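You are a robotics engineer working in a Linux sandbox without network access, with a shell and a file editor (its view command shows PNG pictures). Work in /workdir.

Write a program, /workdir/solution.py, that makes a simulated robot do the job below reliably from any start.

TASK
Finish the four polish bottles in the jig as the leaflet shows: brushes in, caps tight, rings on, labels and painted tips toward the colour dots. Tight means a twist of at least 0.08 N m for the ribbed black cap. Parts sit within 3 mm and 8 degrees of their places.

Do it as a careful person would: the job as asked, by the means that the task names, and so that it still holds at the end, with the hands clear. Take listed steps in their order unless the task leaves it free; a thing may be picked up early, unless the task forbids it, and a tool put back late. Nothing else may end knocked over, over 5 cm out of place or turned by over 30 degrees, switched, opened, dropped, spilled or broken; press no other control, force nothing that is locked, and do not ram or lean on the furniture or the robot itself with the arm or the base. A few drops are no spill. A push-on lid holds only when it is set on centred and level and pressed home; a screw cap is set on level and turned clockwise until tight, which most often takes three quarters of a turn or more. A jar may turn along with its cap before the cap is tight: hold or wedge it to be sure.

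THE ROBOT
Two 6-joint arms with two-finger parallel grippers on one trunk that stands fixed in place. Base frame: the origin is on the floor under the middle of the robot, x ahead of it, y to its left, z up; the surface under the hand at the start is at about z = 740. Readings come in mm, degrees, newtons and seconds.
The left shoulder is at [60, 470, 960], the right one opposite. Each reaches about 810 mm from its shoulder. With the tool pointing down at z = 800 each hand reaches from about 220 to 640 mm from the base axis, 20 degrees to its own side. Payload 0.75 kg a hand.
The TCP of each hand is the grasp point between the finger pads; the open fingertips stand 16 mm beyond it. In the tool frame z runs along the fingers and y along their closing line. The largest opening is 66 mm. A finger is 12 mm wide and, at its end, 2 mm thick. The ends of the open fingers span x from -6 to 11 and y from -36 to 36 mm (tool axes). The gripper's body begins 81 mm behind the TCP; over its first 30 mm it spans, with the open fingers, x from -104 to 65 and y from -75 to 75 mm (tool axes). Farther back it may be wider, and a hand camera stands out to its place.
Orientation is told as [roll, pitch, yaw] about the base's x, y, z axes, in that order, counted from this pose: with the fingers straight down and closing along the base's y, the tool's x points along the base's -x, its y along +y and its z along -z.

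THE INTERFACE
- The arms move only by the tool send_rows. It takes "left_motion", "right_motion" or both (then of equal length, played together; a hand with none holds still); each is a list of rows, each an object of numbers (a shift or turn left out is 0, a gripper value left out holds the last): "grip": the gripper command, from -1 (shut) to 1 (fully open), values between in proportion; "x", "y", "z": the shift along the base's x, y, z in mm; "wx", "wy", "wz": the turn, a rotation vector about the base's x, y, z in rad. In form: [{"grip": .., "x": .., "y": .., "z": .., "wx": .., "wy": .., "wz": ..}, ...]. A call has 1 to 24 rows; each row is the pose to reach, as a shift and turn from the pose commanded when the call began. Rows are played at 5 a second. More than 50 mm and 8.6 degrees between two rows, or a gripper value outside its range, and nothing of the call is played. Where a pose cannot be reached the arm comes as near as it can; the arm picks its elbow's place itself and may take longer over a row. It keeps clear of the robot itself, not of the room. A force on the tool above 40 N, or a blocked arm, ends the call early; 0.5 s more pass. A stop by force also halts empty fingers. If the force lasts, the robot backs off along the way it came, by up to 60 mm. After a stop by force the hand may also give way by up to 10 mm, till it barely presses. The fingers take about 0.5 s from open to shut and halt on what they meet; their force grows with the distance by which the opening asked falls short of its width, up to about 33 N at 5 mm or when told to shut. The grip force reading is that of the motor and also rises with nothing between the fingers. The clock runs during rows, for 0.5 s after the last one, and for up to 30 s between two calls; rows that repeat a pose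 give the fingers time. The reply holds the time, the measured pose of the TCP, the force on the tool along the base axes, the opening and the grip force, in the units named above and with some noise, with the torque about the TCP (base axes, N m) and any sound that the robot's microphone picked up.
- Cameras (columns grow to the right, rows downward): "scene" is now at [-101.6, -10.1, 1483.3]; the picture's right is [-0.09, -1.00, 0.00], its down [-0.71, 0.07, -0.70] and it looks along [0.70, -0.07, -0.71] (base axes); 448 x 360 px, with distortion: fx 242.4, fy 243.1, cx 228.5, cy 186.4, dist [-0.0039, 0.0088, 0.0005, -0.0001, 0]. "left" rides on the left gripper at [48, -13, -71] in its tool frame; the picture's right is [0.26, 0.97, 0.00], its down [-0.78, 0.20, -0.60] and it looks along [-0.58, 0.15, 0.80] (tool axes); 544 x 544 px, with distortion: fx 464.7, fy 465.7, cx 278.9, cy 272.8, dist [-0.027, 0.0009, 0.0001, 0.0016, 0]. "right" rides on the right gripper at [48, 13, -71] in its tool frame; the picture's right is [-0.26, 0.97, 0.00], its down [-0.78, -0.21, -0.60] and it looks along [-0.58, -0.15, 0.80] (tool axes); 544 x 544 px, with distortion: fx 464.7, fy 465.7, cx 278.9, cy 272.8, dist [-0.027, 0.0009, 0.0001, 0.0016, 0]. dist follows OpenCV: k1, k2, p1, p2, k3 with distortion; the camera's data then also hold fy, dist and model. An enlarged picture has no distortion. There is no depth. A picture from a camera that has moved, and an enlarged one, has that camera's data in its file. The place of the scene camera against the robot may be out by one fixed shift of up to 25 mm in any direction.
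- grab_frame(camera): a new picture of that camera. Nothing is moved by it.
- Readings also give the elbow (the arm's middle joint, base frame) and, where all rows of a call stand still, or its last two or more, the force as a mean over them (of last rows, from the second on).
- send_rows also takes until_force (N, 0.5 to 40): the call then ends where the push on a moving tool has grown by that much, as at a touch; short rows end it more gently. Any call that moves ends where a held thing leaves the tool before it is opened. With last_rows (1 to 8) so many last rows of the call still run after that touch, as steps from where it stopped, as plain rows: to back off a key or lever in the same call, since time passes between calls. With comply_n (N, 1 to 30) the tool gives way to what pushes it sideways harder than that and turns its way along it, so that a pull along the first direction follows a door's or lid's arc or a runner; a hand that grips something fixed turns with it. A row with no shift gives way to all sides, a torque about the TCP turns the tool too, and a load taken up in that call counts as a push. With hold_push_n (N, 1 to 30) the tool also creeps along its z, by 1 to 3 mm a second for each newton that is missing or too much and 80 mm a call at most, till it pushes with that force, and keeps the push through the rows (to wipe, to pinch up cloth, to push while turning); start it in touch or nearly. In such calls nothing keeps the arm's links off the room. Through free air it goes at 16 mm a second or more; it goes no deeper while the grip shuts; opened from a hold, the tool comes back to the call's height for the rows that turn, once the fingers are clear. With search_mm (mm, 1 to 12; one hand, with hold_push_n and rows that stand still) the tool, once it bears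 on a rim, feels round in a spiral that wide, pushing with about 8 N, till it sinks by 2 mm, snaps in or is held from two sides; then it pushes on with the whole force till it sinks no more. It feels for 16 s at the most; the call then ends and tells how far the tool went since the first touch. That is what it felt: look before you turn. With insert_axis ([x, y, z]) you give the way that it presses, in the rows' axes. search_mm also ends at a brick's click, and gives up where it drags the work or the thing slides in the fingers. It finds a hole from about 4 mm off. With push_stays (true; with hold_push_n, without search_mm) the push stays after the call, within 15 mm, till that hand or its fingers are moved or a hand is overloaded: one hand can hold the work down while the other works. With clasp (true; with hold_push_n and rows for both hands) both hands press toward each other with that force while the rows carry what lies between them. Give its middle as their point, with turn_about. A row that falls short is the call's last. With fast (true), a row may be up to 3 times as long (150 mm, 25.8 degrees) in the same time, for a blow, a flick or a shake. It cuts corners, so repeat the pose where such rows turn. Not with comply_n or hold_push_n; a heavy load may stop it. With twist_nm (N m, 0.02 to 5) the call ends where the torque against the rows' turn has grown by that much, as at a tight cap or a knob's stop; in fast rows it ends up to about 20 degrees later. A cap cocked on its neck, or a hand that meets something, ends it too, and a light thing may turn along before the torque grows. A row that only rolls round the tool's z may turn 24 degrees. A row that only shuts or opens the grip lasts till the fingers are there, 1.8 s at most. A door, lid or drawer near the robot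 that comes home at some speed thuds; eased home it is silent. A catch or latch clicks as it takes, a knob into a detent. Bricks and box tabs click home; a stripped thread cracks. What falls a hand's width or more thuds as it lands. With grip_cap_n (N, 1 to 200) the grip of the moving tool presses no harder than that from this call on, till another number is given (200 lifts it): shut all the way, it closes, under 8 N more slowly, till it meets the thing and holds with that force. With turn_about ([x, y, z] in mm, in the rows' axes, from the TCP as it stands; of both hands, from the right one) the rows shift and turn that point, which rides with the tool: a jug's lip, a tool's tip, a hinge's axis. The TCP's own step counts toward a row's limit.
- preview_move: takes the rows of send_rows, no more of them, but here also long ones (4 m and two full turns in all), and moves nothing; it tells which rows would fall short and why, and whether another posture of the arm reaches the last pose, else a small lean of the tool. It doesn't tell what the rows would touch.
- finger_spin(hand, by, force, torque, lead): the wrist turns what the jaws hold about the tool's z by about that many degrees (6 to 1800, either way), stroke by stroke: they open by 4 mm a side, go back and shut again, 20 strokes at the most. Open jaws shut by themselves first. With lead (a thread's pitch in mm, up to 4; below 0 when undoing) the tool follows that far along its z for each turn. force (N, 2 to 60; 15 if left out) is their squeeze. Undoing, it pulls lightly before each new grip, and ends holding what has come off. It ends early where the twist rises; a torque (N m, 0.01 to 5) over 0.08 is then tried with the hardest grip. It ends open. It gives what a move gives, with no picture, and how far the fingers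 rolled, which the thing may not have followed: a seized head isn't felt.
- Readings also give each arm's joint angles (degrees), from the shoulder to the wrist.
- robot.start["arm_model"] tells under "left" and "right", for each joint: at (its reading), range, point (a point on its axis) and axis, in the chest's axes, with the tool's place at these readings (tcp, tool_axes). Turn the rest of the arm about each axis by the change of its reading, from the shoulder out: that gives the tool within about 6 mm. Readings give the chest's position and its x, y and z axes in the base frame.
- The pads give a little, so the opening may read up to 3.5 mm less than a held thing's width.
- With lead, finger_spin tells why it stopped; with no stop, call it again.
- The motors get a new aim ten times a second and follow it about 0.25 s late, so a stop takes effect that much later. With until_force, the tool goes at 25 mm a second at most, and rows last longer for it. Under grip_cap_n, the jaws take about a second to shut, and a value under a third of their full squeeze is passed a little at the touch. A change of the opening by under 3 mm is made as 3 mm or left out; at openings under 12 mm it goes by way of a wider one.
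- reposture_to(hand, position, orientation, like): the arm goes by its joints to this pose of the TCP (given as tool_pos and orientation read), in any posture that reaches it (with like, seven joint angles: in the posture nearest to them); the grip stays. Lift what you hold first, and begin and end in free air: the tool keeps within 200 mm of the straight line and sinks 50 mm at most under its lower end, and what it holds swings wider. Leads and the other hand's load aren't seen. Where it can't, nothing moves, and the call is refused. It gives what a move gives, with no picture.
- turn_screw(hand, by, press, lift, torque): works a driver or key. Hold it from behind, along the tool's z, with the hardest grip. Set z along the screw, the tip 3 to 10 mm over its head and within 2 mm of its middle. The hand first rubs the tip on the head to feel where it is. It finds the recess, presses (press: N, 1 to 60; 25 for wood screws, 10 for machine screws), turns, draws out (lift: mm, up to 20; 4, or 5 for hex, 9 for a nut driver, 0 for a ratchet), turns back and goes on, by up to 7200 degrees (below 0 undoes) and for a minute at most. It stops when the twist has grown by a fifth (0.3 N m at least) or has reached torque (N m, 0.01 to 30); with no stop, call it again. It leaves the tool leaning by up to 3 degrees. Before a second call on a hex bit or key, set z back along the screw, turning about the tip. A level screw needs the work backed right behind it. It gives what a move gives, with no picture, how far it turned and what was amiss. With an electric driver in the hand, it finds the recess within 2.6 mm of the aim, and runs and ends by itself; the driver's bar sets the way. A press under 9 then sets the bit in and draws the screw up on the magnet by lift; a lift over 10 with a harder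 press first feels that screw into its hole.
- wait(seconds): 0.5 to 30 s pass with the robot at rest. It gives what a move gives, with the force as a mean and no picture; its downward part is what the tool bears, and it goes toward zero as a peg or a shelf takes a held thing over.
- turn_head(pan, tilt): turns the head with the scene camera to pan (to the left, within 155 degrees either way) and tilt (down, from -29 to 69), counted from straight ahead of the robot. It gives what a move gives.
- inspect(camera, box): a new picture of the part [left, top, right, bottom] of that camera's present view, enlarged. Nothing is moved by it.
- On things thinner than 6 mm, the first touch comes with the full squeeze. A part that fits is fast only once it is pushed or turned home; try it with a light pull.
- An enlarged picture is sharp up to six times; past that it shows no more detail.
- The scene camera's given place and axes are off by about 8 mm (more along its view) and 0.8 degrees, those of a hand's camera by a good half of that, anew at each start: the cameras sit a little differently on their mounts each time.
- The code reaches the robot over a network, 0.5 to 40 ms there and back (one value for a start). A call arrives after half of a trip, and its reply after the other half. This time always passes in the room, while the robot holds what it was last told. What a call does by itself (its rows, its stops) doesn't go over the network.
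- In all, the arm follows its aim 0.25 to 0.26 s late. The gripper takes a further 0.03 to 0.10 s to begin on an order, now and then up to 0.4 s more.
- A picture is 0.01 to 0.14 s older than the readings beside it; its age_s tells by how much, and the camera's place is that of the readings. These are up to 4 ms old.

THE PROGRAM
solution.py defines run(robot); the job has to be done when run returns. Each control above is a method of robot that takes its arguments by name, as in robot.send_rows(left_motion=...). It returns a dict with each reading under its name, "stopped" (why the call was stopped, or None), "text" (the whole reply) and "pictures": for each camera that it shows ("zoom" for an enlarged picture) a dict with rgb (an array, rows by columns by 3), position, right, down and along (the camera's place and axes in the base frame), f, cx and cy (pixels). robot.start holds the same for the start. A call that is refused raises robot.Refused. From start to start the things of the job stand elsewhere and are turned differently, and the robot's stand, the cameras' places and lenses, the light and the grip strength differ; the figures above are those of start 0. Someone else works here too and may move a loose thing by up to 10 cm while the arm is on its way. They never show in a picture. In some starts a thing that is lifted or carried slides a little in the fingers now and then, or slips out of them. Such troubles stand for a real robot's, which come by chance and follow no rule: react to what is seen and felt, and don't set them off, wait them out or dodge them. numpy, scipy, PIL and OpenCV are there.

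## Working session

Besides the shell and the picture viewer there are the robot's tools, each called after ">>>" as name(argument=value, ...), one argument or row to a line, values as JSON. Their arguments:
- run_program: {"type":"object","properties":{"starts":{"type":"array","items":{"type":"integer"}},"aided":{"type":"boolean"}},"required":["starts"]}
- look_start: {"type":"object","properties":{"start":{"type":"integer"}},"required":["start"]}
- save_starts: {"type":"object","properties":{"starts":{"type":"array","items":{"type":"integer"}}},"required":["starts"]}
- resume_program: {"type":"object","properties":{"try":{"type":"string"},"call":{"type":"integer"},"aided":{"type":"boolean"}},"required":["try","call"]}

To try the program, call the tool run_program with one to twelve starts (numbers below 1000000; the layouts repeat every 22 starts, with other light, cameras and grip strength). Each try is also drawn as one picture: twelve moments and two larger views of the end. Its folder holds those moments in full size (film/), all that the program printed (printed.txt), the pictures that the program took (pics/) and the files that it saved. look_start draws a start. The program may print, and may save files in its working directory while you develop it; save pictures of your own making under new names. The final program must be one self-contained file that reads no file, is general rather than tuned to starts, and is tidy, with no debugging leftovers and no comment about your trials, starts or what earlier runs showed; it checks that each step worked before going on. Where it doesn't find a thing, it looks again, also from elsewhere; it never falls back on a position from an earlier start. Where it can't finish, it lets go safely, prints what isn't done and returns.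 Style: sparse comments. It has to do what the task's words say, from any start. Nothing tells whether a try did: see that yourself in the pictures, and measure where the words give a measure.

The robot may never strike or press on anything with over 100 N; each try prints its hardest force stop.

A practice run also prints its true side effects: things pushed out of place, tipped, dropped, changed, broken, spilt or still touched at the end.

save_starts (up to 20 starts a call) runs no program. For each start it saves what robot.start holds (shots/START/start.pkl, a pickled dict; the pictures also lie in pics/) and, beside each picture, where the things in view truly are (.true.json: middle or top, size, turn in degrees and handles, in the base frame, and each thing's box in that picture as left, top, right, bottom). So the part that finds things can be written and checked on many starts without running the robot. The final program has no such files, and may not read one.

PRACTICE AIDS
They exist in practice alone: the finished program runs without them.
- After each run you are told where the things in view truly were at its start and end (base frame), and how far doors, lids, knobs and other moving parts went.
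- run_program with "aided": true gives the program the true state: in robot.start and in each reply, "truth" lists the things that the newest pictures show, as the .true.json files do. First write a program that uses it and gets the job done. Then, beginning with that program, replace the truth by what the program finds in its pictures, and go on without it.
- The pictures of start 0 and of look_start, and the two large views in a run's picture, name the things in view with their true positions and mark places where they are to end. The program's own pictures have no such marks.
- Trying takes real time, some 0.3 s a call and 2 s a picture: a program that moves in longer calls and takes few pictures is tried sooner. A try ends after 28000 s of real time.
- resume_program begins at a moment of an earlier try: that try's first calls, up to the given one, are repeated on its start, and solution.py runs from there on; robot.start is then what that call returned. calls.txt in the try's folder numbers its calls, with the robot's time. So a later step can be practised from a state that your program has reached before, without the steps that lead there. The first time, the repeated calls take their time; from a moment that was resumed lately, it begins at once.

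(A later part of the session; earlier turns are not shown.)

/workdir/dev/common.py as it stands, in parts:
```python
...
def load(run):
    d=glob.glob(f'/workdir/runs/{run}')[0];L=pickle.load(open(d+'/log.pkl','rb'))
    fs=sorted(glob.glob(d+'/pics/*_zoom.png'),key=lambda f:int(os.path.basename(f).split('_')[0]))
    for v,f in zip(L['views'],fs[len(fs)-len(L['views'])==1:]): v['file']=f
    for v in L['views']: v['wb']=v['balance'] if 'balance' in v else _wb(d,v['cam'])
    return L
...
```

```bash
cd /workdir; cat src/50_bench.py; ls runs/070_start2319; ls runs/070_start2319/pics | wc -l
```

```text
# -------------------------------------------------------- looking and moving

class Part(Body):
    """A thing to be placed. It is oriented once its label or its open end is known."""

    def __init__(self, shape, T):
        super().__init__(shape, T)
        self.kind, self.colour = shape.name, shape.tone
        self.located, self.oriented = False, self.kind in ("ring", "brush")
        self.slot, self.done, self.tries, self.grasped, self.views = None, False, 0, 0, []

    @property
    def racked(self):
        return self.kind == "brush" and self.slot is None and self.T[2, 2] > 0.9


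AREA = Shape("area", [Solid(lathe((120, 0), (120, 10)))])


def shape_of(kind, slot):
    return {"bottle": bottle(COLOURS[slot]), "ring": ring(COLOURS[slot]), "cap": CAP, "brush": BRUSH}[kind]


class Bench:
    """The robot, what it knows of the things on the table, and how it gets about."""

    def __init__(self, robot):
        self.robot = robot
        self.head = Head(robot)
        self.arms = self.left, self.right = Arm(robot, "left"), Arm(robot, "right")
        self.calibration = Calibration([self.head, *self.arms])
        self.jig, self.boards, self.parts, self.fixtures = None, [], [], [STAND]
        self.limits = np.array([(200, -450), (790, 540)], float)
        self.random, self.lost, self.trouble = np.random.default_rng(0), None, None
        self.disproved, self.doubted = [], []

    def supports(self):
        return self.boards + [self.jig] * (self.jig is not None)

    def things(self, *but):
        held = [arm.load for arm in self.arms]
        return [body for body in self.supports() + self.parts if body not in (*but, *held)]

    def obstacles(self, *but):
        return self.fixtures + self.things(*but)

    def nearer(self, at):
        return min(self.arms, key=lambda arm: norm(at - arm.shoulder))

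    # ---- moving

    def riders(self, arm):
        """Points of the hand and its load."""
        load = [apply(arm.held, arm.load.shape.surface)] if arm.load else []
        return np.vstack([hand_points(arm.opening), *load])

    def travel(self, arm, q, hold):
        if not np.isfinite(q).all():
            raise Trouble("out of reach")
        groups = [self.obstacles()] + [[CLUTTER]] * (arm.load is None)
        if not arm.follow(arm.sweep(*route(arm, q, self.riders(arm), groups)), hold=hold):
            raise Trouble(f"the {arm.name} arm was stopped: {arm.stopped}")

    def go(self, arm, q, hold=2):
        self.park(self.right if arm is self.left else self.left, 330)
        self.travel(arm, q, hold)

    def park(self, arm, unless_beyond=np.inf):
        T = pose((300, 450 * arm.side, 930), aim(-10 * arm.side))
        if arm.tool()[1, 3] * arm.side < unless_beyond and norm(arm.miss(T)) > 30:
            self.travel(arm, arm.joints(T), 0)

    def overlook(self, at, span):
        """A picture by the scene camera with the arms out of the way."""
        for arm in self.arms:
            self.park(arm)
        return self.head.look(np.array(at, float), span)

    def watch(self, arm, body, earlier=(), wanted=None, slant=42, distances=(170, 220, 280)):
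        """Looks at a thing from a new side, if possible from one of the wanted directions."""
        q, poses, eyes = (np.concatenate(column) for column in
                          zip(*[viewpoints(arm, body.at, distance) for distance in distances]))
        toward = unit(eyes - body.at)
        cost = np.abs(angle(toward, Z) - slant) / 25 + norm(eyes - body.at) / 200 + norm(q - arm.q) / 250
        cost += ramp(q[:, 2], 36, 24) + 0.3 * self.random.random(len(cost))
        for view in earlier:
            cost += 2 * ramp(angle(toward, view.eye - body.at), 55, 10)
        if wanted is not None:
            cost += 3 * ramp((toward @ wanted.T).max(1), 0.6, 0.2)
        order = np.argsort(cost)[:600]
        order = order[room(poses[order], hand_points(66), self.obstacles() + [CLUTTER], 15) > 12][:60]
        if not len(order):
            raise Trouble(f"no view of the {body.shape.name}")
        points = apply(body.T, body.shape.surface[::7])
        best = min(order, key=lambda i: cost[i] + 4 * hidden(eyes[i], points, self.things(body)).mean())
        if arm.opening < 60:
            arm.set_opening(66, 1)
        self.go(arm, q[best])
        return arm.look(body.at, body.shape.radius + 35)

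    def scan(self, at):
        return self.watch(self.nearer(at), Body(AREA, pose(at)), distances=(300,))

    # ---- landmarks

    def find_jig(self, near=None):
        """Looks for the jig with the scene camera and, failing that, with the hands' cameras."""
        places = [near] * (near is not None) + [(520, 40), (350, 0), (520, 200), (520, -150)]
        last = self.jig.T if self.jig else None
        filled = [part.slot for part in self.parts if part.kind == "bottle" and part.slot is not None]
        closer = [last[:2, 3], (260, 0), (260, -150), (260, 150), (420, 0)] if self.jig else []
        for count, at in enumerate(places + closer):
            at = np.r_[at, JIG_TOP]
            view = self.overlook(at, 190) if count < len(places) else self.scan(at)
            for T in [spot_jig(view)] + [spot_jig(view, filled=filled), last] * bool(filled):
                if T is not None:
                    self.jig = self.jig or Body(JIG, T)
                    self.put_jig(T)
                    self.calibration.mark(self.jig)
                    if self.sight_jig(self.head.look(self.jig.at, 165) if count < len(places) else view, learn=True):
                        return
            if last is not None:
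                self.put_jig(last)
        raise Trouble("the jig is not in sight")

    def put_jig(self, T):
        self.jig.T = flat(*T[:2, 3], JIG_TOP, heading(T[:3, 0]))
        for part in self.parts:
            if part.slot is not None:
                part.T = self.jig.T @ part.seat

    def sight_jig(self, view, hiding=(), learn=False):
        """The fit of the jig in a picture, or None. It goes into the calibration or else into the jig's pose."""
        cov = view.camera.doubt(view.q, self.jig.at) + spread(6, 6, 1.5, 0.1, 0.1, 2)
        others = self.things(self.jig) + list(hiding)
        starts = [(spot_jig(view, self.jig.T, cov), 2.5), (None, 6), (None, 14)]
        if view.camera is self.head:
            starts += [(shifted(self.jig.T, step), 4) for step in np.vstack([circle(6, 0, 6), circle(12, 0, 9)])]
        fit = max((Fit([view], JIG, self.jig.T, cov, others, reach, start) for start, reach in starts),
                  key=lambda fit: fit.score)
        if fit.score < (0.6 if fit.count >= 40 else 0.75) or fit.count < 20:
            return None
        if learn:
            self.calibration.add(view, fit, self.jig)
        self.put_jig(self.jig.T if learn else fit.T)
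        return fit

    def sight_fingers(self, arm):
        """Finds how the camera sits on the hand from where the fingers show."""
        def worth(fit):
            points, normals, _ = outline(view, fit.shape, fit.T)
            return fit.score - sample(view.tone("black"), (view.project(points) + 5 * normals)[None]).mean()

        arm.set_opening(50)
        view = arm.look()
        shape, tool = view.screens.pop().shape, arm.tool()
        fits = [Fit([view], shape, tool, spread(6, 6, 6, 0.5, 0.5, 0.5), (), 3.5, tool @ pose(d))
                for d in grid(*[range(-12, 13, 6)] * 3)]
        fit = max((fit for fit in fits if fit.score > 0.85), key=worth, default=None)
        if fit and fit.score > 0.92:
            self.calibration.add(view, fit)
            arm.sighted = True
        arm.set_opening(66, 1)

    def calibrate(self, arm, count):
        """Looks at the jig, each time from where the arm's pose is least certain."""
        if arm.opening < 60:
            arm.set_opening(66, 1)
        for _ in range(2 * count + 1):
            options = []
            for along, distance in ((-50, 170), (50, 170), (0, 240)):
                at = apply(self.jig.T, (along, 0, 0))
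                q, poses, eyes = viewpoints(arm, at, distance)
                across = np.abs(poses[:, :3, 1] @ self.jig.T[:3, 0])
                keep = np.flatnonzero((across < 0.75) & (eyes[:, 2] > at[2] + 0.55 * distance))
                keep = self.random.permutation(keep)[:60]
                keep = keep[room(poses[keep], hand_points(66), self.obstacles() + [CLUTTER]) > 28]
                options += [(np.linalg.slogdet(arm.doubt(q[i], at))[1] - norm(q[i] - arm.q) / 150, q[i]) for i in keep]
            if not options:
                break
            self.go(arm, max(options, key=lambda option: option[0])[1])
            if not arm.sighted:
                self.sight_fingers(arm)
            count -= bool(self.sight_jig(arm.look(), learn=True))
            if count <= 0 and arm.sighted:
                break
        if count > 0:
            raise Trouble(f"the {arm.name} hand gets no good view of the jig")

    def find_board(self, shape, side):
        last = next((board for board in self.boards if board.shape is shape), None)
        if last:
            fit = Fit([self.overlook(last.at, 160)], shape, last.T, spread(4, 4, 2, 0.3, 0.3, 1), [self.jig], 3)
            if fit.score > 0.45 and norm(gap(fit.T, last.T)) < 8:
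                return last
        for at, span in (((580, 290 * side), 200), ((520, 250 * side), 260), ((640, 330 * side), 260)):
            fit = spot_board(self.overlook((*at, TABLE), span), shape, [self.jig], last)
            if fit:
                view = self.head.look(fit.T[:3, 3], 160)
                fit = Fit([view], shape, fit.T, spread(8, 8, 4, 0.5, 0.5, 2), [self.jig], 5)
                board = Body(shape, flat(*fit.T[:2, 3], TABLE + 8, heading(fit.T[:3, 0])))
                self.calibration.mark(board)
                self.calibration.add(view, fit, board)
                return board
        if not last:
            raise Trouble("a board is not in sight")
        return last

    def find_boards(self):
        """Finds the two boards and, from them, the leaflet behind, the other job to the right and the wall."""
        self.boards = [self.find_board(BOTTLE_BOARD, 1), self.find_board(BRUSH_BOARD, -1)]
        rack = self.boards[1]
        self.parts = [part for part in self.parts if not part.racked]
        self.parts += [Part(BRUSH, pose(at)) for at in racked_brushes(self.head.look(rack.at, 160), rack.T)]
        if len(self.fixtures) == 1:
            (back, left), right = self.boards[0].at[:2] + (164, 30), rack.at[1] - 205
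            leaflet = np.vstack([grid((x, 950), (-700, left), [z]) for x, z in ((back, TABLE), (back + 130, 1000))])
            self.fixtures += [Body(Shape("fixture", [Solid(leaflet)]), np.eye(4)),
                              fixture((200, 800), (-700, right - 15), (700, 830)),
                              fixture((-200, 950), (left + 285, 900), (700, 1400))]
            self.limits = np.array([(120, right), (back + 40, left + 260)])

    def sight_boards(self, view):
        """Corrects the boards, and the loose things around them, by the edges in a close picture."""
        for board in self.boards:
            fit = max((Fit([view], board.shape, board.T, spread(5, 5, 1, 0.2, 0.2, 1), self.things(board), reach)
                       for reach in (4, 10)), key=lambda fit: fit.score)
            if fit.score > 0.6 and fit.count >= 14:
                change = flat(*fit.T[:2, 3], board.at[2], heading(fit.T[:3, 0])) @ inv(board.T)
                near = [part for part in self.parts if part.slot is None and norm(part.at - board.at) < 200]
                for body in near + [board]:
                    body.T = change @ body.T

    # ---- parts

    def seek(self, view, shape, most):
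        """Adds things of that shape where the picture has patches of its tone that nothing known accounts for."""
        tried, found = [], []
        thick = int(10 * view.scale(view.on_level(view.size / 2, TABLE))) if shape is CAP else 1
        tone, least, largest, span = ("black", 12, 130, 0) if shape is BRUSH else (shape.tone, 110, 5000, 24)
        for _ in range(most):
            known = [apply(body.T, solid.points) for body in self.parts for solid in body.shape.solids
                     if tone in (solid.tone, "black")]
            known += [apply(self.jig.T, mark.points) for mark in JIG.marks[1:]]
            uv, area = view.blobs(tone, 12, known, thick)
            places = view.on_level(uv, TABLE + 18)
            size = area / view.scale(places) ** 2
            inside = np.all((places[:, :2] > self.limits[0]) & (places[:, :2] < self.limits[1]), 1)
            for place in places[inside & (size > least) & (size < largest)]:
                if all(norm(place - other) > 4 for other, _ in tried):
                    tried.append((place, detect([view], shape, place, span, self.things(), self.supports())))
            fits = [fit for _, fit in tried if fit and fit.score > 0.5 and fit.count > 25
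                    and view.shows(view.project(apply(fit.T, shape.surface))).mean() > 0.7
                    and all(norm(fit.T[:3, 3] - part.at) > 15 for part in self.parts + self.disproved
                            if (part.kind, part.colour) == (shape.name, shape.tone))]
            if not fits:
                break
            found.append(Part(shape, max(fits, key=lambda fit: fit.score).T))
            self.parts.append(found[-1])
        return found

    def missing(self, kind=None):
        """Shapes of the things not yet found, with their numbers."""
        wanted = [(shape_of(kind, slot), 1) for kind in ("bottle", "ring") for slot in range(4)]
        wanted += [(CAP, 4), (BRUSH, 4)]
        counts = [(shape, count - sum((part.kind, part.colour) == (shape.name, shape.tone) for part in self.parts))
                  for shape, count in wanted]
        return [(shape, count) for shape, count in counts if count > 0 and kind in (None, shape.name)]

    def survey(self, kind=None):
        """Looks over the table till all the things, or those of one kind, are found."""
        self.find_boards()
        left, right = (board.at[:2] for board in self.boards)
        tiles = [left, right - (40, 20), (560, 30), (340, -230), (340, 270), (320, 20), (660, -260), (600, 430)]
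        for at in [self.lost] * (self.lost is not None) + tiles:
            wanted = self.missing(kind)
            view = wanted and self.overlook((*at, TABLE + 15), 165)
            for shape, count in wanted:
                self.seek(view, shape, count)
        for board, kinds in zip(self.boards, (("bottle", "ring"), ("cap",))):
            wanted = [(shape, count) for shape, count in self.missing(kind) if shape.name in kinds]
            view = wanted and self.scan(board.at)
            for shape, count in wanted:
                self.seek(view, shape, count)

    def search(self, kind):
        """Looks for things of one kind with the hands' cameras, first around the place where one was lost."""
        places = grid((230, 370, 510, 650), range(-350, 491, 140), [TABLE + 10])
        if self.lost is not None:
            places = np.vstack([np.r_[self.lost, TABLE + 10], places[np.argsort(norm(places[:, :2] - self.lost))]])
        wanted = self.missing(kind)
        for at in places:
            view = self.scan(at)
            if any([self.seek(view, shape, count) for shape, count in wanted]):
                return

    def reconsider(self, kind):
        """Looks once more, also at the places where a close look has found nothing."""
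        self.disproved = []
        self.survey(kind)

    def locate(self, part):
        """Measures a loose part from two or more sides, till its label or its open end is known."""
        arm, shape, views = self.nearer(part.at), part.shape, []
        others, signs, fit = self.things(part), np.zeros(4), None
        for _ in range(4):
            wanted = None
            if not part.oriented and fit:
                wanted = (np.array([-quarter(part.T, k)[:3, 1] for k in range(4) if signs[k] > -0.5])
                          if part.kind == "bottle" else np.outer((-1, 1), part.T[:3, 2]))
                if len(views) >= 2 and wanted[:, 2].max() < -0.5:
                    break
            views.insert(0, self.watch(arm, part, views, wanted))
            self.sight_boards(views[0])
            span = 8 if fit else 16
            fit = (detect_racked(views, part.at, span, self.boards[1]) if part.racked
                   else detect(views, shape, part.at, span, others, self.supports(), [part.T]))
            if not fit or fit.score < 0.4:
                fit = None
                if len(views) >= 2:
                    break
                continue
            if part.racked:
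                step = fit.T[:3, 3] - part.at
                for body in [self.boards[1]] + [other for other in self.parts if other.racked]:
                    body.T = shifted(body.T, step * (1, 1, 0))
            part.T, part.oriented = fit.T, part.kind in ("ring", "brush")
            signs = self.orient(part, views, fit.poses)
            if len(views) >= 2 and part.oriented and fit.score > 0.6:
                break
        if not fit or fit.score < 0.5:
            self.parts.remove(part)
            self.disproved.append(part)
            self.lost = part.at[:2]
            raise Trouble(f"the {part.kind} is not where it was seen")
        part.located, part.views = True, views

    def orient(self, part, views, poses):
        """Turns the part's frame to where the pictures show the label or the open end."""
        others = self.things(part)
        if part.kind == "cap":
            signs = sum(bore_signs(view, T, others) for view, T in zip(views, poses))
            part.oriented = abs(signs[0] - signs[1]) > 0.6
            part.T = turned_over(part.T) if signs[1] > signs[0] + 0.1 else part.T
        elif part.kind == "bottle":
            signs = sum(label_signs(view, T, part.colour, others) for view, T in zip(views, poses))
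            best, second = np.sort(signs)[:-3:-1]
            part.oriented = best - second > 0.6 and best > -0.3
            if part.oriented:
                part.T = quarter(part.T, signs.argmax())
        else:
            return None
        return signs
calls.txt
film
film.png
pics
printed.txt
solution.py
958
```

```bash
cd /workdir; cat mont.py; echo ---; cat vw; echo ---; cat lg; echo ---; cat ln; echo ---; cat sm; ls dev | head -80; ls runs/070_start2319/pics | grep png | sed -n '150,480p' | tr '\n' ' '
```

```text
import sys
from PIL import Image
out=sys.argv[1]; nc=int(sys.argv[2]); sc=float(sys.argv[3]); fs=sys.argv[4:]
ims=[Image.open(f).convert('RGB') for f in fs]
ims=[i.resize((int(i.width*sc),int(i.height*sc)),Image.LANCZOS) if sc!=1 else i for i in ims]
w=max(i.width for i in ims);h=max(i.height for i in ims)
W=Image.new('RGB',(w*nc,h*((len(ims)+nc-1)//nc)))
for k,i in enumerate(ims): W.paste(i,((k%nc)*w,(k//nc)*h))
W.save(out)
---
#!/usr/bin/env python3
# vw RUN i,j,k [columns] [scale]
import sys
exec(open('/workdir/dev/common.py').read())
L=load(sys.argv[1]+'*');ids=[j for p in sys.argv[2].split(',') for j in (range(int(p.split('-')[0]),int(p.split('-')[-1])+1))]
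sc=float(sys.argv[4]) if len(sys.argv)>4 else .7
show([replay(L,i,sc) for i in ids],int(sys.argv[3]) if len(sys.argv)>3 else 3)
---
#!/bin/bash
# lg N [pattern]: logs of run N (default: latest)
n=${1:-$(ls /workdir/runs | sort -n | tail -1 | cut -d_ -f1)}
for d in /workdir/runs/${n}_*; do echo "## $(basename $d)"; grep -E "${2:-.}" $d/log.txt | tr -s ' ' | cut -c1-${W:-220}; done
---
#!/bin/bash
# ln RUN from to : log lines between call numbers
awk -F'[[ ]' -v a=$2 -v b=$3 '$2>=a && $2<=b' /workdir/runs/$1/log.txt | tr -s ' ' | grep -v "== recover\|== advance" | cut -c1-${W:-175} | head -${N:-60}
---
#!/bin/bash
# sm N [start]: short summary of a run
n=${1:-$(ls /workdir/runs | sort -n | tail -1 | cut -d_ -f1)}
for d in /workdir/runs/${n}_start${2:-*}; do echo "## $(basename $d) picks $(grep -c '] grasp' $d/log.txt) pulls $(grep -c '] pull' $d/log.txt) rocks $(grep -c 'rock True' $d/log.txt)/$(grep -c '] rock' $d/log.txt) twists $(grep '] screw' $d/log.txt | awk '{printf "%s/%s ",$5,$7}') heights $(grep '] sight_cap' $d/log.txt | awk '{printf "%s ",$6}')"
grep -E "TROUBLE|twirl|stopped|text|SLID|secure|scene$|CRASH|END|Error|missing \[\(" $d/log.txt | tr -s ' ' | cut -c1-${W:-150} | awk '{k=$0; sub(/^\[[^]]*\]/,"",k); if(seen[k]++<2) print}' | head -${N:-14}; done
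a1.py
a2.py
a3.py
a4.py
a5.py
a6.py
a7.py
a8.py
askew.py
b1.py
b2.py
b3.py
back.py
c1.py
c2.py
c3.py
c4.py
c5.py
cal14.pkl
cal19.pkl
cal3.pkl
capstat.py
collect.py
common.py
d1.py
d2.py
d3.py
drift.py
e1.py
e2.py
e3.py
e4.py
ed.py
empty.py
end067.py
f1.py
farmap.py
final_candidate.py
final_candidate2.py
final_candidate3.py
final_candidate4.py
final_candidate5.py
fing.py
fulljig.py
give.py
hung.py
hungrun.py
jumps.py
kin.py
log.py
mc.py
mc0.py
mv.py
ok.py
perch.py
perchrun.py
plot.py
probe.py
pulls.py
resume.txt
ringyaw.py
ringyaw2.py
ringyaw3.py
sheet.py
simpull.py
simpush.py
t1.py
t2.py
t3.py
trace.py
track.py
tw.py
twirlable.py
vis0.py
x0.py
1276_zoom.png 1277_zoom.png 1278_zoom.png 1279_zoom.png 1280_zoom.png 1281_zoom.png 1283_zoom.png 1285_zoom.png 1286_zoom.png 1289_zoom.png 1291_zoom.png 1292_zoom.png 1293_zoom.png 1294_zoom.png 1295_zoom.png 1296_zoom.png 1297_zoom.png 1298_zoom.png 1299_zoom.png 1300_zoom.png 1301_zoom.png 1302_zoom.png 1304_zoom.png 1306_zoom.png 1307_zoom.png 1310_zoom.png 1312_zoom.png 1313_zoom.png 1314_zoom.png 1315_zoom.png 1316_zoom.png 1317_zoom.png 1318_zoom.png 1319_zoom.png 1320_zoom.png 1321_zoom.png 1322_zoom.png 1323_zoom.png 1325_zoom.png 1327_zoom.png 1328_zoom.png 1329_zoom.png 1330_zoom.png 1331_zoom.png 1332_zoom.png 1333_zoom.png 1334_zoom.png 1335_zoom.png 1336_zoom.png 1337_zoom.png 1338_zoom.png 1339_zoom.png 1340_zoom.png 1342_zoom.png 1344_zoom.png 1346_zoom.png 1349_zoom.png 1352_zoom.png 1354_zoom.png 1357_zoom.png 1359_zoom.png 135_zoom.png 1361_zoom.png 1364_zoom.png 1367_zoom.png 1370_zoom.png 1372_zoom.png 1374_zoom.png 1376_zoom.png 1378_zoom.png 1380_zoom.png 1383_zoom.png 1384_zoom.png 1385_zoom.png 1386_zoom.png 1387_zoom.png 1388_zoom.png 1389_zoom.png 1390_zoom.png 1391_zoom.png 1392_zoom.png 1393_zoom.png 1394_zoom.png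 1395_zoom.png 1396_zoom.png 1398_zoom.png 1400_zoom.png 1402_zoom.png 1404_zoom.png 1406_zoom.png 1408_zoom.png 1410_zoom.png 1412_zoom.png 1414_zoom.png 1417_zoom.png 1419_zoom.png 1421_zoom.png 1423_zoom.png 1425_zoom.png 1428_zoom.png 1430_zoom.png 1432_zoom.png 1434_zoom.png 1436_zoom.png 1438_zoom.png 1440_zoom.png 1442_zoom.png 1446_zoom.png 1447_zoom.png 1448_zoom.png 1449_zoom.png 1450_zoom.png 1451_zoom.png 1452_zoom.png 1453_zoom.png 1454_zoom.png 1455_zoom.png 1456_zoom.png 1457_zoom.png 1458_zoom.png 1459_zoom.png 1461_zoom.png 1463_zoom.png 1465_zoom.png 1467_zoom.png 1469_zoom.png 1471_zoom.png 1473_zoom.png 1475_zoom.png 1477_zoom.png 1479_zoom.png 1482_zoom.png 1484_zoom.png 1487_zoom.png 1490_zoom.png 1493_zoom.png 1495_zoom.png 1499_zoom.png 1501_zoom.png 1504_zoom.png 1506_zoom.png 1508_zoom.png 1510_zoom.png 1512_zoom.png 1514_zoom.png 1516_zoom.png 1518_zoom.png 1520_zoom.png 1522_zoom.png 1524_zoom.png 1527_zoom.png 1530_zoom.png 1531_zoom.png 1532_zoom.png 1533_zoom.png 1534_zoom.png 1535_zoom.png 1536_zoom.png 1537_zoom.png 1538_zoom.png 1539_zoom.png 153_zoom.png 1540_zoom.png 1541_zoom.png 1543_zoom.png 1545_zoom.png 1546_zoom.png 1549_zoom.png 1551_zoom.png 1552_zoom.png 1553_zoom.png 1554_zoom.png 1555_zoom.png 1556_zoom.png 1557_zoom.png 1558_zoom.png 1559_zoom.png 155_zoom.png 1560_zoom.png 1561_zoom.png 1562_zoom.png 1564_zoom.png 1566_zoom.png 1567_zoom.png 1569_zoom.png 1572_zoom.png 1574_zoom.png 1582_zoom.png 158_zoom.png 160_zoom.png 1615_zoom.png 1617_zoom.png 1618_zoom.png 1620_zoom.png 1622_zoom.png 1625_zoom.png 1634_zoom.png 165_zoom.png 1664_zoom.png 1691_zoom.png 1693_zoom.png 1695_zoom.png 1698_zoom.png 1710_zoom.png 1731_zoom.png 1736_zoom.png 1749_zoom.png 1751_zoom.png 1752_zoom.png 1753_zoom.png 1754_zoom.png 1755_zoom.png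 1758_zoom.png 176_zoom.png 1794_zoom.png 1795_zoom.png 1797_zoom.png 1801_zoom.png 1803_zoom.png 1806_zoom.png 1897_zoom.png 1898_zoom.png 1900_zoom.png 1902_zoom.png 1906_zoom.png 1910_zoom.png 1943_zoom.png 1944_zoom.png 1947_zoom.png 1949_zoom.png 194_zoom.png 1953_zoom.png 1957_zoom.png 196_zoom.png 1971_zoom.png 1975_zoom.png 198_zoom.png 2016_zoom.png 2017_zoom.png 2019_zoom.png 2021_zoom.png 2025_zoom.png 2029_zoom.png 202_zoom.png 2045_zoom.png 2046_zoom.png 2050_zoom.png 2052_zoom.png 2055_zoom.png 205_zoom.png 206_zoom.png 208_zoom.png 212_zoom.png 215_zoom.png 225_zoom.png 238_zoom.png 240_zoom.png 244_zoom.png 252_zoom.png 273_zoom.png 277_zoom.png 287_zoom.png 307_zoom.png 309_zoom.png 312_zoom.png 315_zoom.png 325_zoom.png 348_zoom.png 352_zoom.png 355_zoom.png 357_zoom.png 366_zoom.png 386_zoom.png 390_zoom.png 392_zoom.png 396_zoom.png 404_zoom.png 428_zoom.png 430_zoom.png 433_zoom.png 435_zoom.png 447_zoom.png 469_zoom.png 471_zoom.png 473_zoom.png 475_zoom.png 484_zoom.png 504_zoom.png 619_zoom.png 623_zoom.png 625_zoom.png 628_zoom.png 637_zoom.png 640_zoom.png 641_zoom.png 643_zoom.png 646_zoom.png 647_zoom.png 649_zoom.png 652_zoom.png 653_zoom.png 655_zoom.png 666_zoom.png 668_zoom.png 670_zoom.png 683_zoom.png 717_zoom.png 719_zoom.png 720_zoom.png 721_zoom.png 722_zoom.png 724_zoom.png 727_zoom.png 730_zoom.png 731_zoom.png 734_zoom.png 744_zoom.png 761_zoom.png 881_zoom.png 884_zoom.png 887_zoom.png 891_zoom.png 892_zoom.png 894_zoom.png 896_zoom.png 898_zoom.png 907_zoom.png 917_zoom.png 927_zoom.png 955_zoom.png 
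```

View /workdir/runs/070_start2319/film.png

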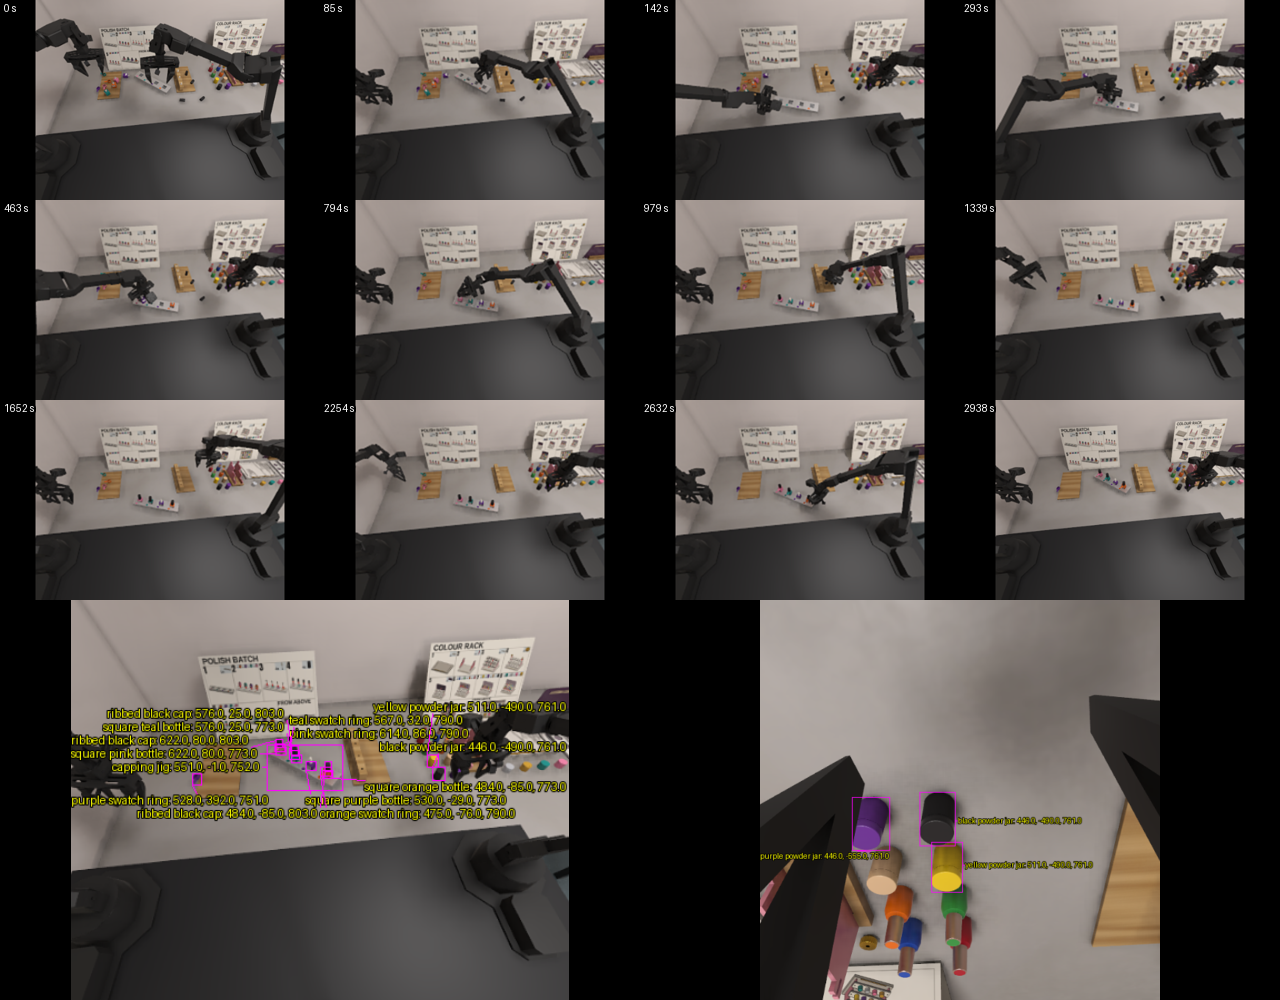

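```bash
cd /workdir; P=runs/070_start2319/pics; ls $P | grep png | sed 's/_.*//' | sort -n | awk '$1>=880 && $1<=1280' | tr '\n' ' '; echo; python3 mont.py m1.png 4 0.6 $(for i in 881 884 887 891 892 894 896 898 907 917 927 955; do echo $P/${i}_zoom.png; done); sed -n '880,960p' runs/070_start2319/calls.txt | cut -c1-160
```

```text
881 884 887 891 892 894 896 898 907 917 927 955 1070 1072 1073 1074 1075 1076 1077 1078 1079 1080 1081 1082 1083 1086 1089 1091 1093 1095 1097 1099 1101 1104 1108 1109 1110 1111 1112 1113 1114 1115 1116 1117 1118 1119 1120 1121 1123 1125 1127 1129 1131 1133 1136 1138 1140 1143 1146 1149 1152 1154 1157 1159 1162 1165 1168 1170 1172 1174 1176 1178 1181 1183 1185 1189 1190 1191 1192 1193 1194 1195 1196 1197 1198 1199 1200 1201 1202 1204 1207 1209 1211 1213 1215 1217 1219 1221 1223 1225 1227 1229 1231 1233 1235 1237 1240 1244 1247 1250 1252 1254 1256 1258 1260 1262 1264 1266 1268 1270 1271 1272 1273 1274 1275 1276 1277 1278 1279 1280 
880 1419.2 s send_rows
881 1420.3 s send_rows
882 1421.0 s send_rows
883 1422.1 s send_rows
884 1423.3 s send_rows
885 1424.4 s send_rows
886 1425.1 s send_rows
887 1425.8 s send_rows
888 1426.6 s send_rows
889 1427.9 s send_rows
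890 1430.0 s send_rows
891 1430.9 s send_rows
892 1434.9 s send_rows
893 1439.4 s send_rows
894 1439.4 s inspect
895 1441.7 s send_rows
896 1443.6 s send_rows
897 1444.3 s send_rows
898 1445.2 s send_rows
899 1446.1 s send_rows
900 1446.9 s send_rows
901 1447.6 s send_rows
902 1449.3 s send_rows
903 1450.3 s send_rows
904 1451.0 s send_rows
905 1452.5 s send_rows
906 1453.8 s send_rows
907 1456.8 s send_rows
908 1457.5 s send_rows
909 1459.0 s send_rows
910 1460.3 s send_rows
911 1463.1 s send_rows
912 1463.8 s send_rows
913 1465.3 s send_rows
914 1466.2 s send_rows
915 1467.2 s send_rows
916 1468.1 s send_rows
917 1469.0 s send_rows
918 1470.0 s send_rows
919 1470.9 s send_rows
920 1471.8 s send_rows
921 1472.8 s send_rows
922 1473.8 s send_rows
923 1474.7 s send_rows
924 1475.6 s send_rows
925 1476.5 s send_rows
926 1477.4 s send_rows
927 1478.4 s send_rows
928 1479.3 s send_rows
929 1480.2 s send_rows
930 1481.1 s send_rows
931 1482.1 s send_rows
932 1483.0 s send_rows
933 1484.1 s send_rows
934 1489.4 s send_rows
935 1492.9 s send_rows
936 1493.6 s send_rows
937 1495.1 s send_rows
938 1496.0 s send_rows
939 1497.0 s send_rows
940 1497.9 s send_rows
941 1498.8 s send_rows
942 1499.7 s send_rows
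943 1500.9 s send_rows
944 1501.9 s send_rows
945 1502.8 s send_rows
946 1503.7 s send_rows
947 1504.7 s send_rows
948 1505.6 s send_rows
949 1506.5 s send_rows
950 1507.4 s send_rows
951 1508.4 s send_rows
952 1509.3 s send_rows
953 1510.2 s send_rows
954 1511.2 s send_rows
955 1512.2 s send_rows
956 1513.1 s send_rows
957 1514.4 s send_rows
958 1519.7 s send_rows
959 1523.3 s send_rows
960 1524.0 s send_rows
```

View /workdir/m1.png

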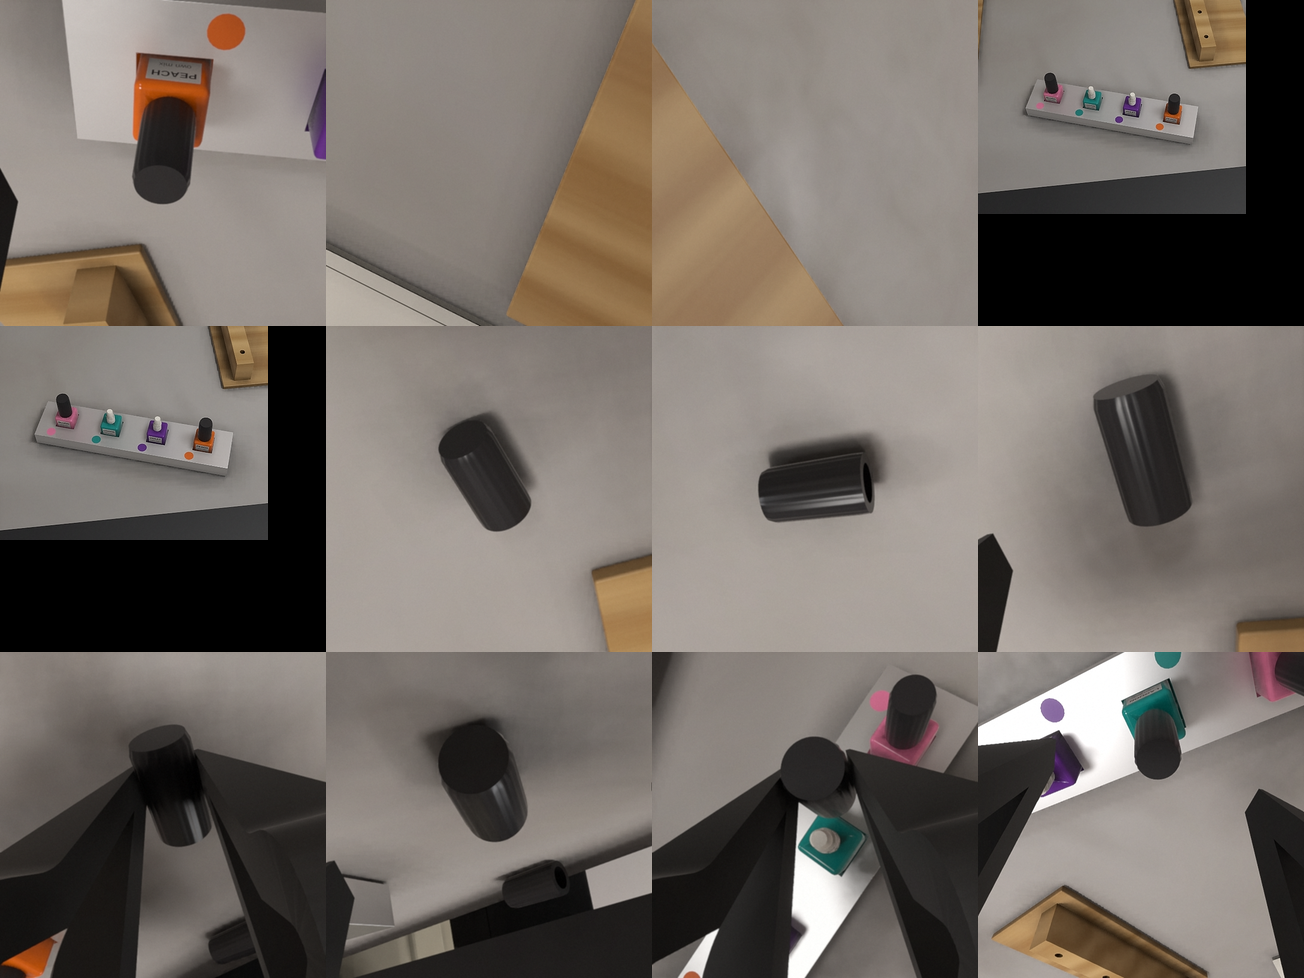

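```bash
cd /workdir; P=runs/070_start2319/pics; cat $P/917_zoom.json; echo; cat $P/907_zoom.json; echo; python3 mont.py m1.png 2 1.2 $P/907_zoom.png $P/917_zoom.png; grep -n "STAND\b\|^TABLE\|CLUTTER =" src/*.py | head -20
```

```text
{"position": [404.6, -350.4, 804.4], "right": [-0.6357, -0.7388, 0.2237], "down": [-0.0066, 0.295, 0.9555], "along": [-0.7719, 0.606, -0.1924], "f": 751.5, "cx": 269.3, "cy": 447.2, "age_s": 0.03}
{"position": [356.4, -296.1, 857.2], "right": [-0.7121, -0.702, 0.0137], "down": [-0.5833, 0.6024, 0.5448], "along": [-0.3907, 0.3798, -0.8385], "f": 455.8, "cx": 280.1, "cy": 272.8, "age_s": 0.024}
src/00_base.py:20:TABLE = 740.0
src/40_space.py:9:STAND = fixture((-200, 188), (-700, 700), (700, 838))
src/40_space.py:10:CLUTTER = fixture((200, 800), (-500, 520), (700, 802))
src/50_bench.py:34:        self.jig, self.boards, self.parts, self.fixtures = None, [], [], [STAND]
src/60_job.py:41:            number, slot, end = plan_pull(self.jig.T, slots, self.loose() + [STAND])
src/60_job.py:309:            screens = [Body(fingers(arm.opening), tool), Body(arm.load.shape, tool @ arm.held), STAND]
```

View /workdir/m1.png

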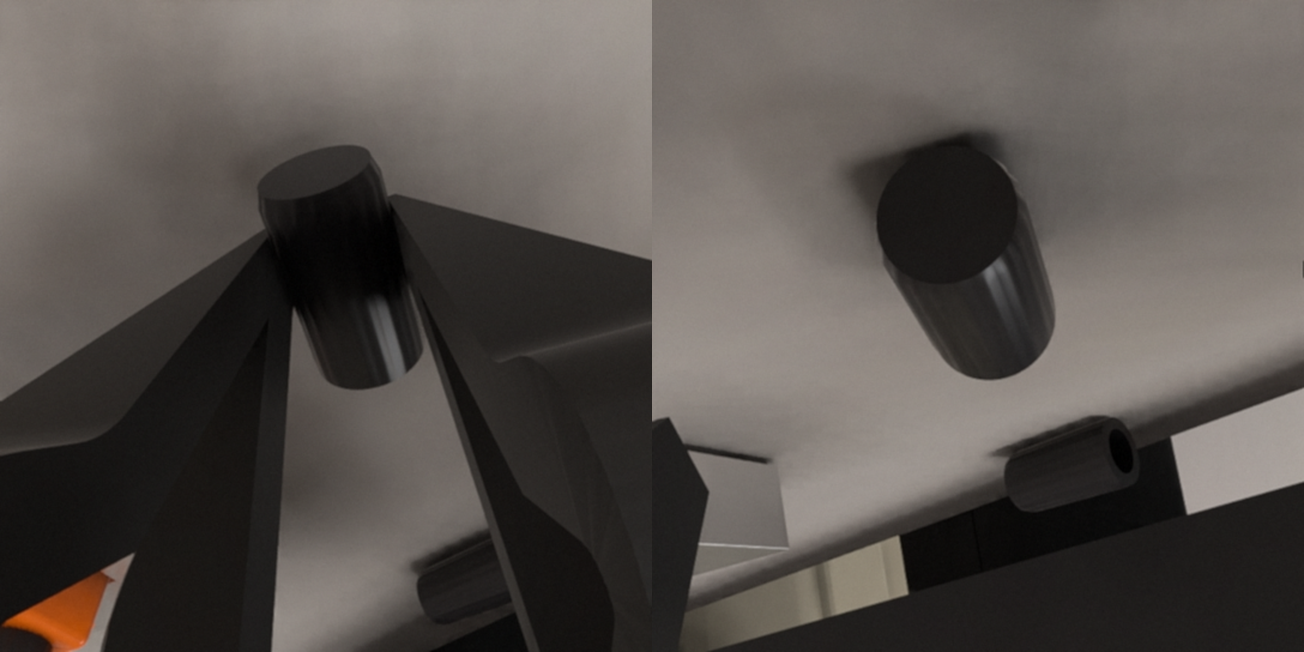

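```bash
cd /workdir; P=runs/070_start2319/pics; python3 - <<'E'
import json,glob,numpy as np,os
P='runs/070_start2319/pics'
out=[]
for f in sorted(glob.glob(P+'/*.json'),key=lambda f:int(os.path.basename(f).split('_')[0])):
    n=int(os.path.basename(f).split('_')[0])
    if n<620 or n>1400: continue
    d=json.load(open(f)); p=np.array([212,-225,750.])-d['position']
    z=p@d['along']
    if z<=0: continue
    u=d['cx']+d['f']*(p@d['right'])/z; v=d['cy']+d['f']*(p@d['down'])/z
    w,h=(448,360) if d['position'][2]>1400 else (544,544)
    if 0<u<w and 0<v<h: print(n,np.round(d['position']),round(u),round(v),round(d['f']))
E
```

```text
722 [-116.   -9. 1466.] 446 308 921
730 [-116.   -9. 1466.] 448 296 791
891 [-116.   -9. 1466.] 448 298 791
907 [ 356. -296.  857.] 415 453 456
917 [ 405. -350.  804.] 326 403 752
1070 [418. 119. 944.] 35 530 830
1079 [-116.   -9. 1466.] 250 323 931
1108 [-116.   -9. 1466.] 448 299 798
1117 [-116.   -9. 1466.] 250 323 931
1157 [ 126. -407.  963.] 329 225 503
1162 [ 244. -279.  970.] 196 21 512
1168 [ 283. -541.  980.] 444 280 511
1170 [147. 249. 981.] 164 442 511
1178 [263. 418. 969.] 11 340 510
1189 [-116.   -9. 1466.] 448 296 791
1198 [-116.   -9. 1466.] 250 323 931
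1247 [179. 270. 972.] 95 378 510
1262 [ 345. -367.  980.] 304 249 511
1266 [ 318. -550.  972.] 433 62 511
1268 [ 282. -541.  984.] 445 274 514
1277 [-116.   -9. 1466.] 250 323 931
1285 [-116.   -9. 1466.] 448 296 791
1294 [-116.   -9. 1466.] 444 307 920
1298 [-116.   -9. 1466.] 250 323 931
1306 [-116.   -9. 1466.] 448 296 791
1315 [-116.   -9. 1466.] 444 307 920
1319 [-116.   -9. 1466.] 250 323 931
1327 [-116.   -9. 1466.] 448 296 791
1332 [-116.   -9. 1466.] 444 307 920
1336 [-116.   -9. 1466.] 250 323 931
1354 [145. 249. 984.] 161 431 512
1357 [ 237. -365.  971.] 538 92 508
1361 [  67. -110.  983.] 295 151 512
1372 [254. 414. 974.] 154 494 508
1383 [-116.   -9. 1466.] 448 296 791
1392 [-116.   -9. 1466.] 250 323 931
```

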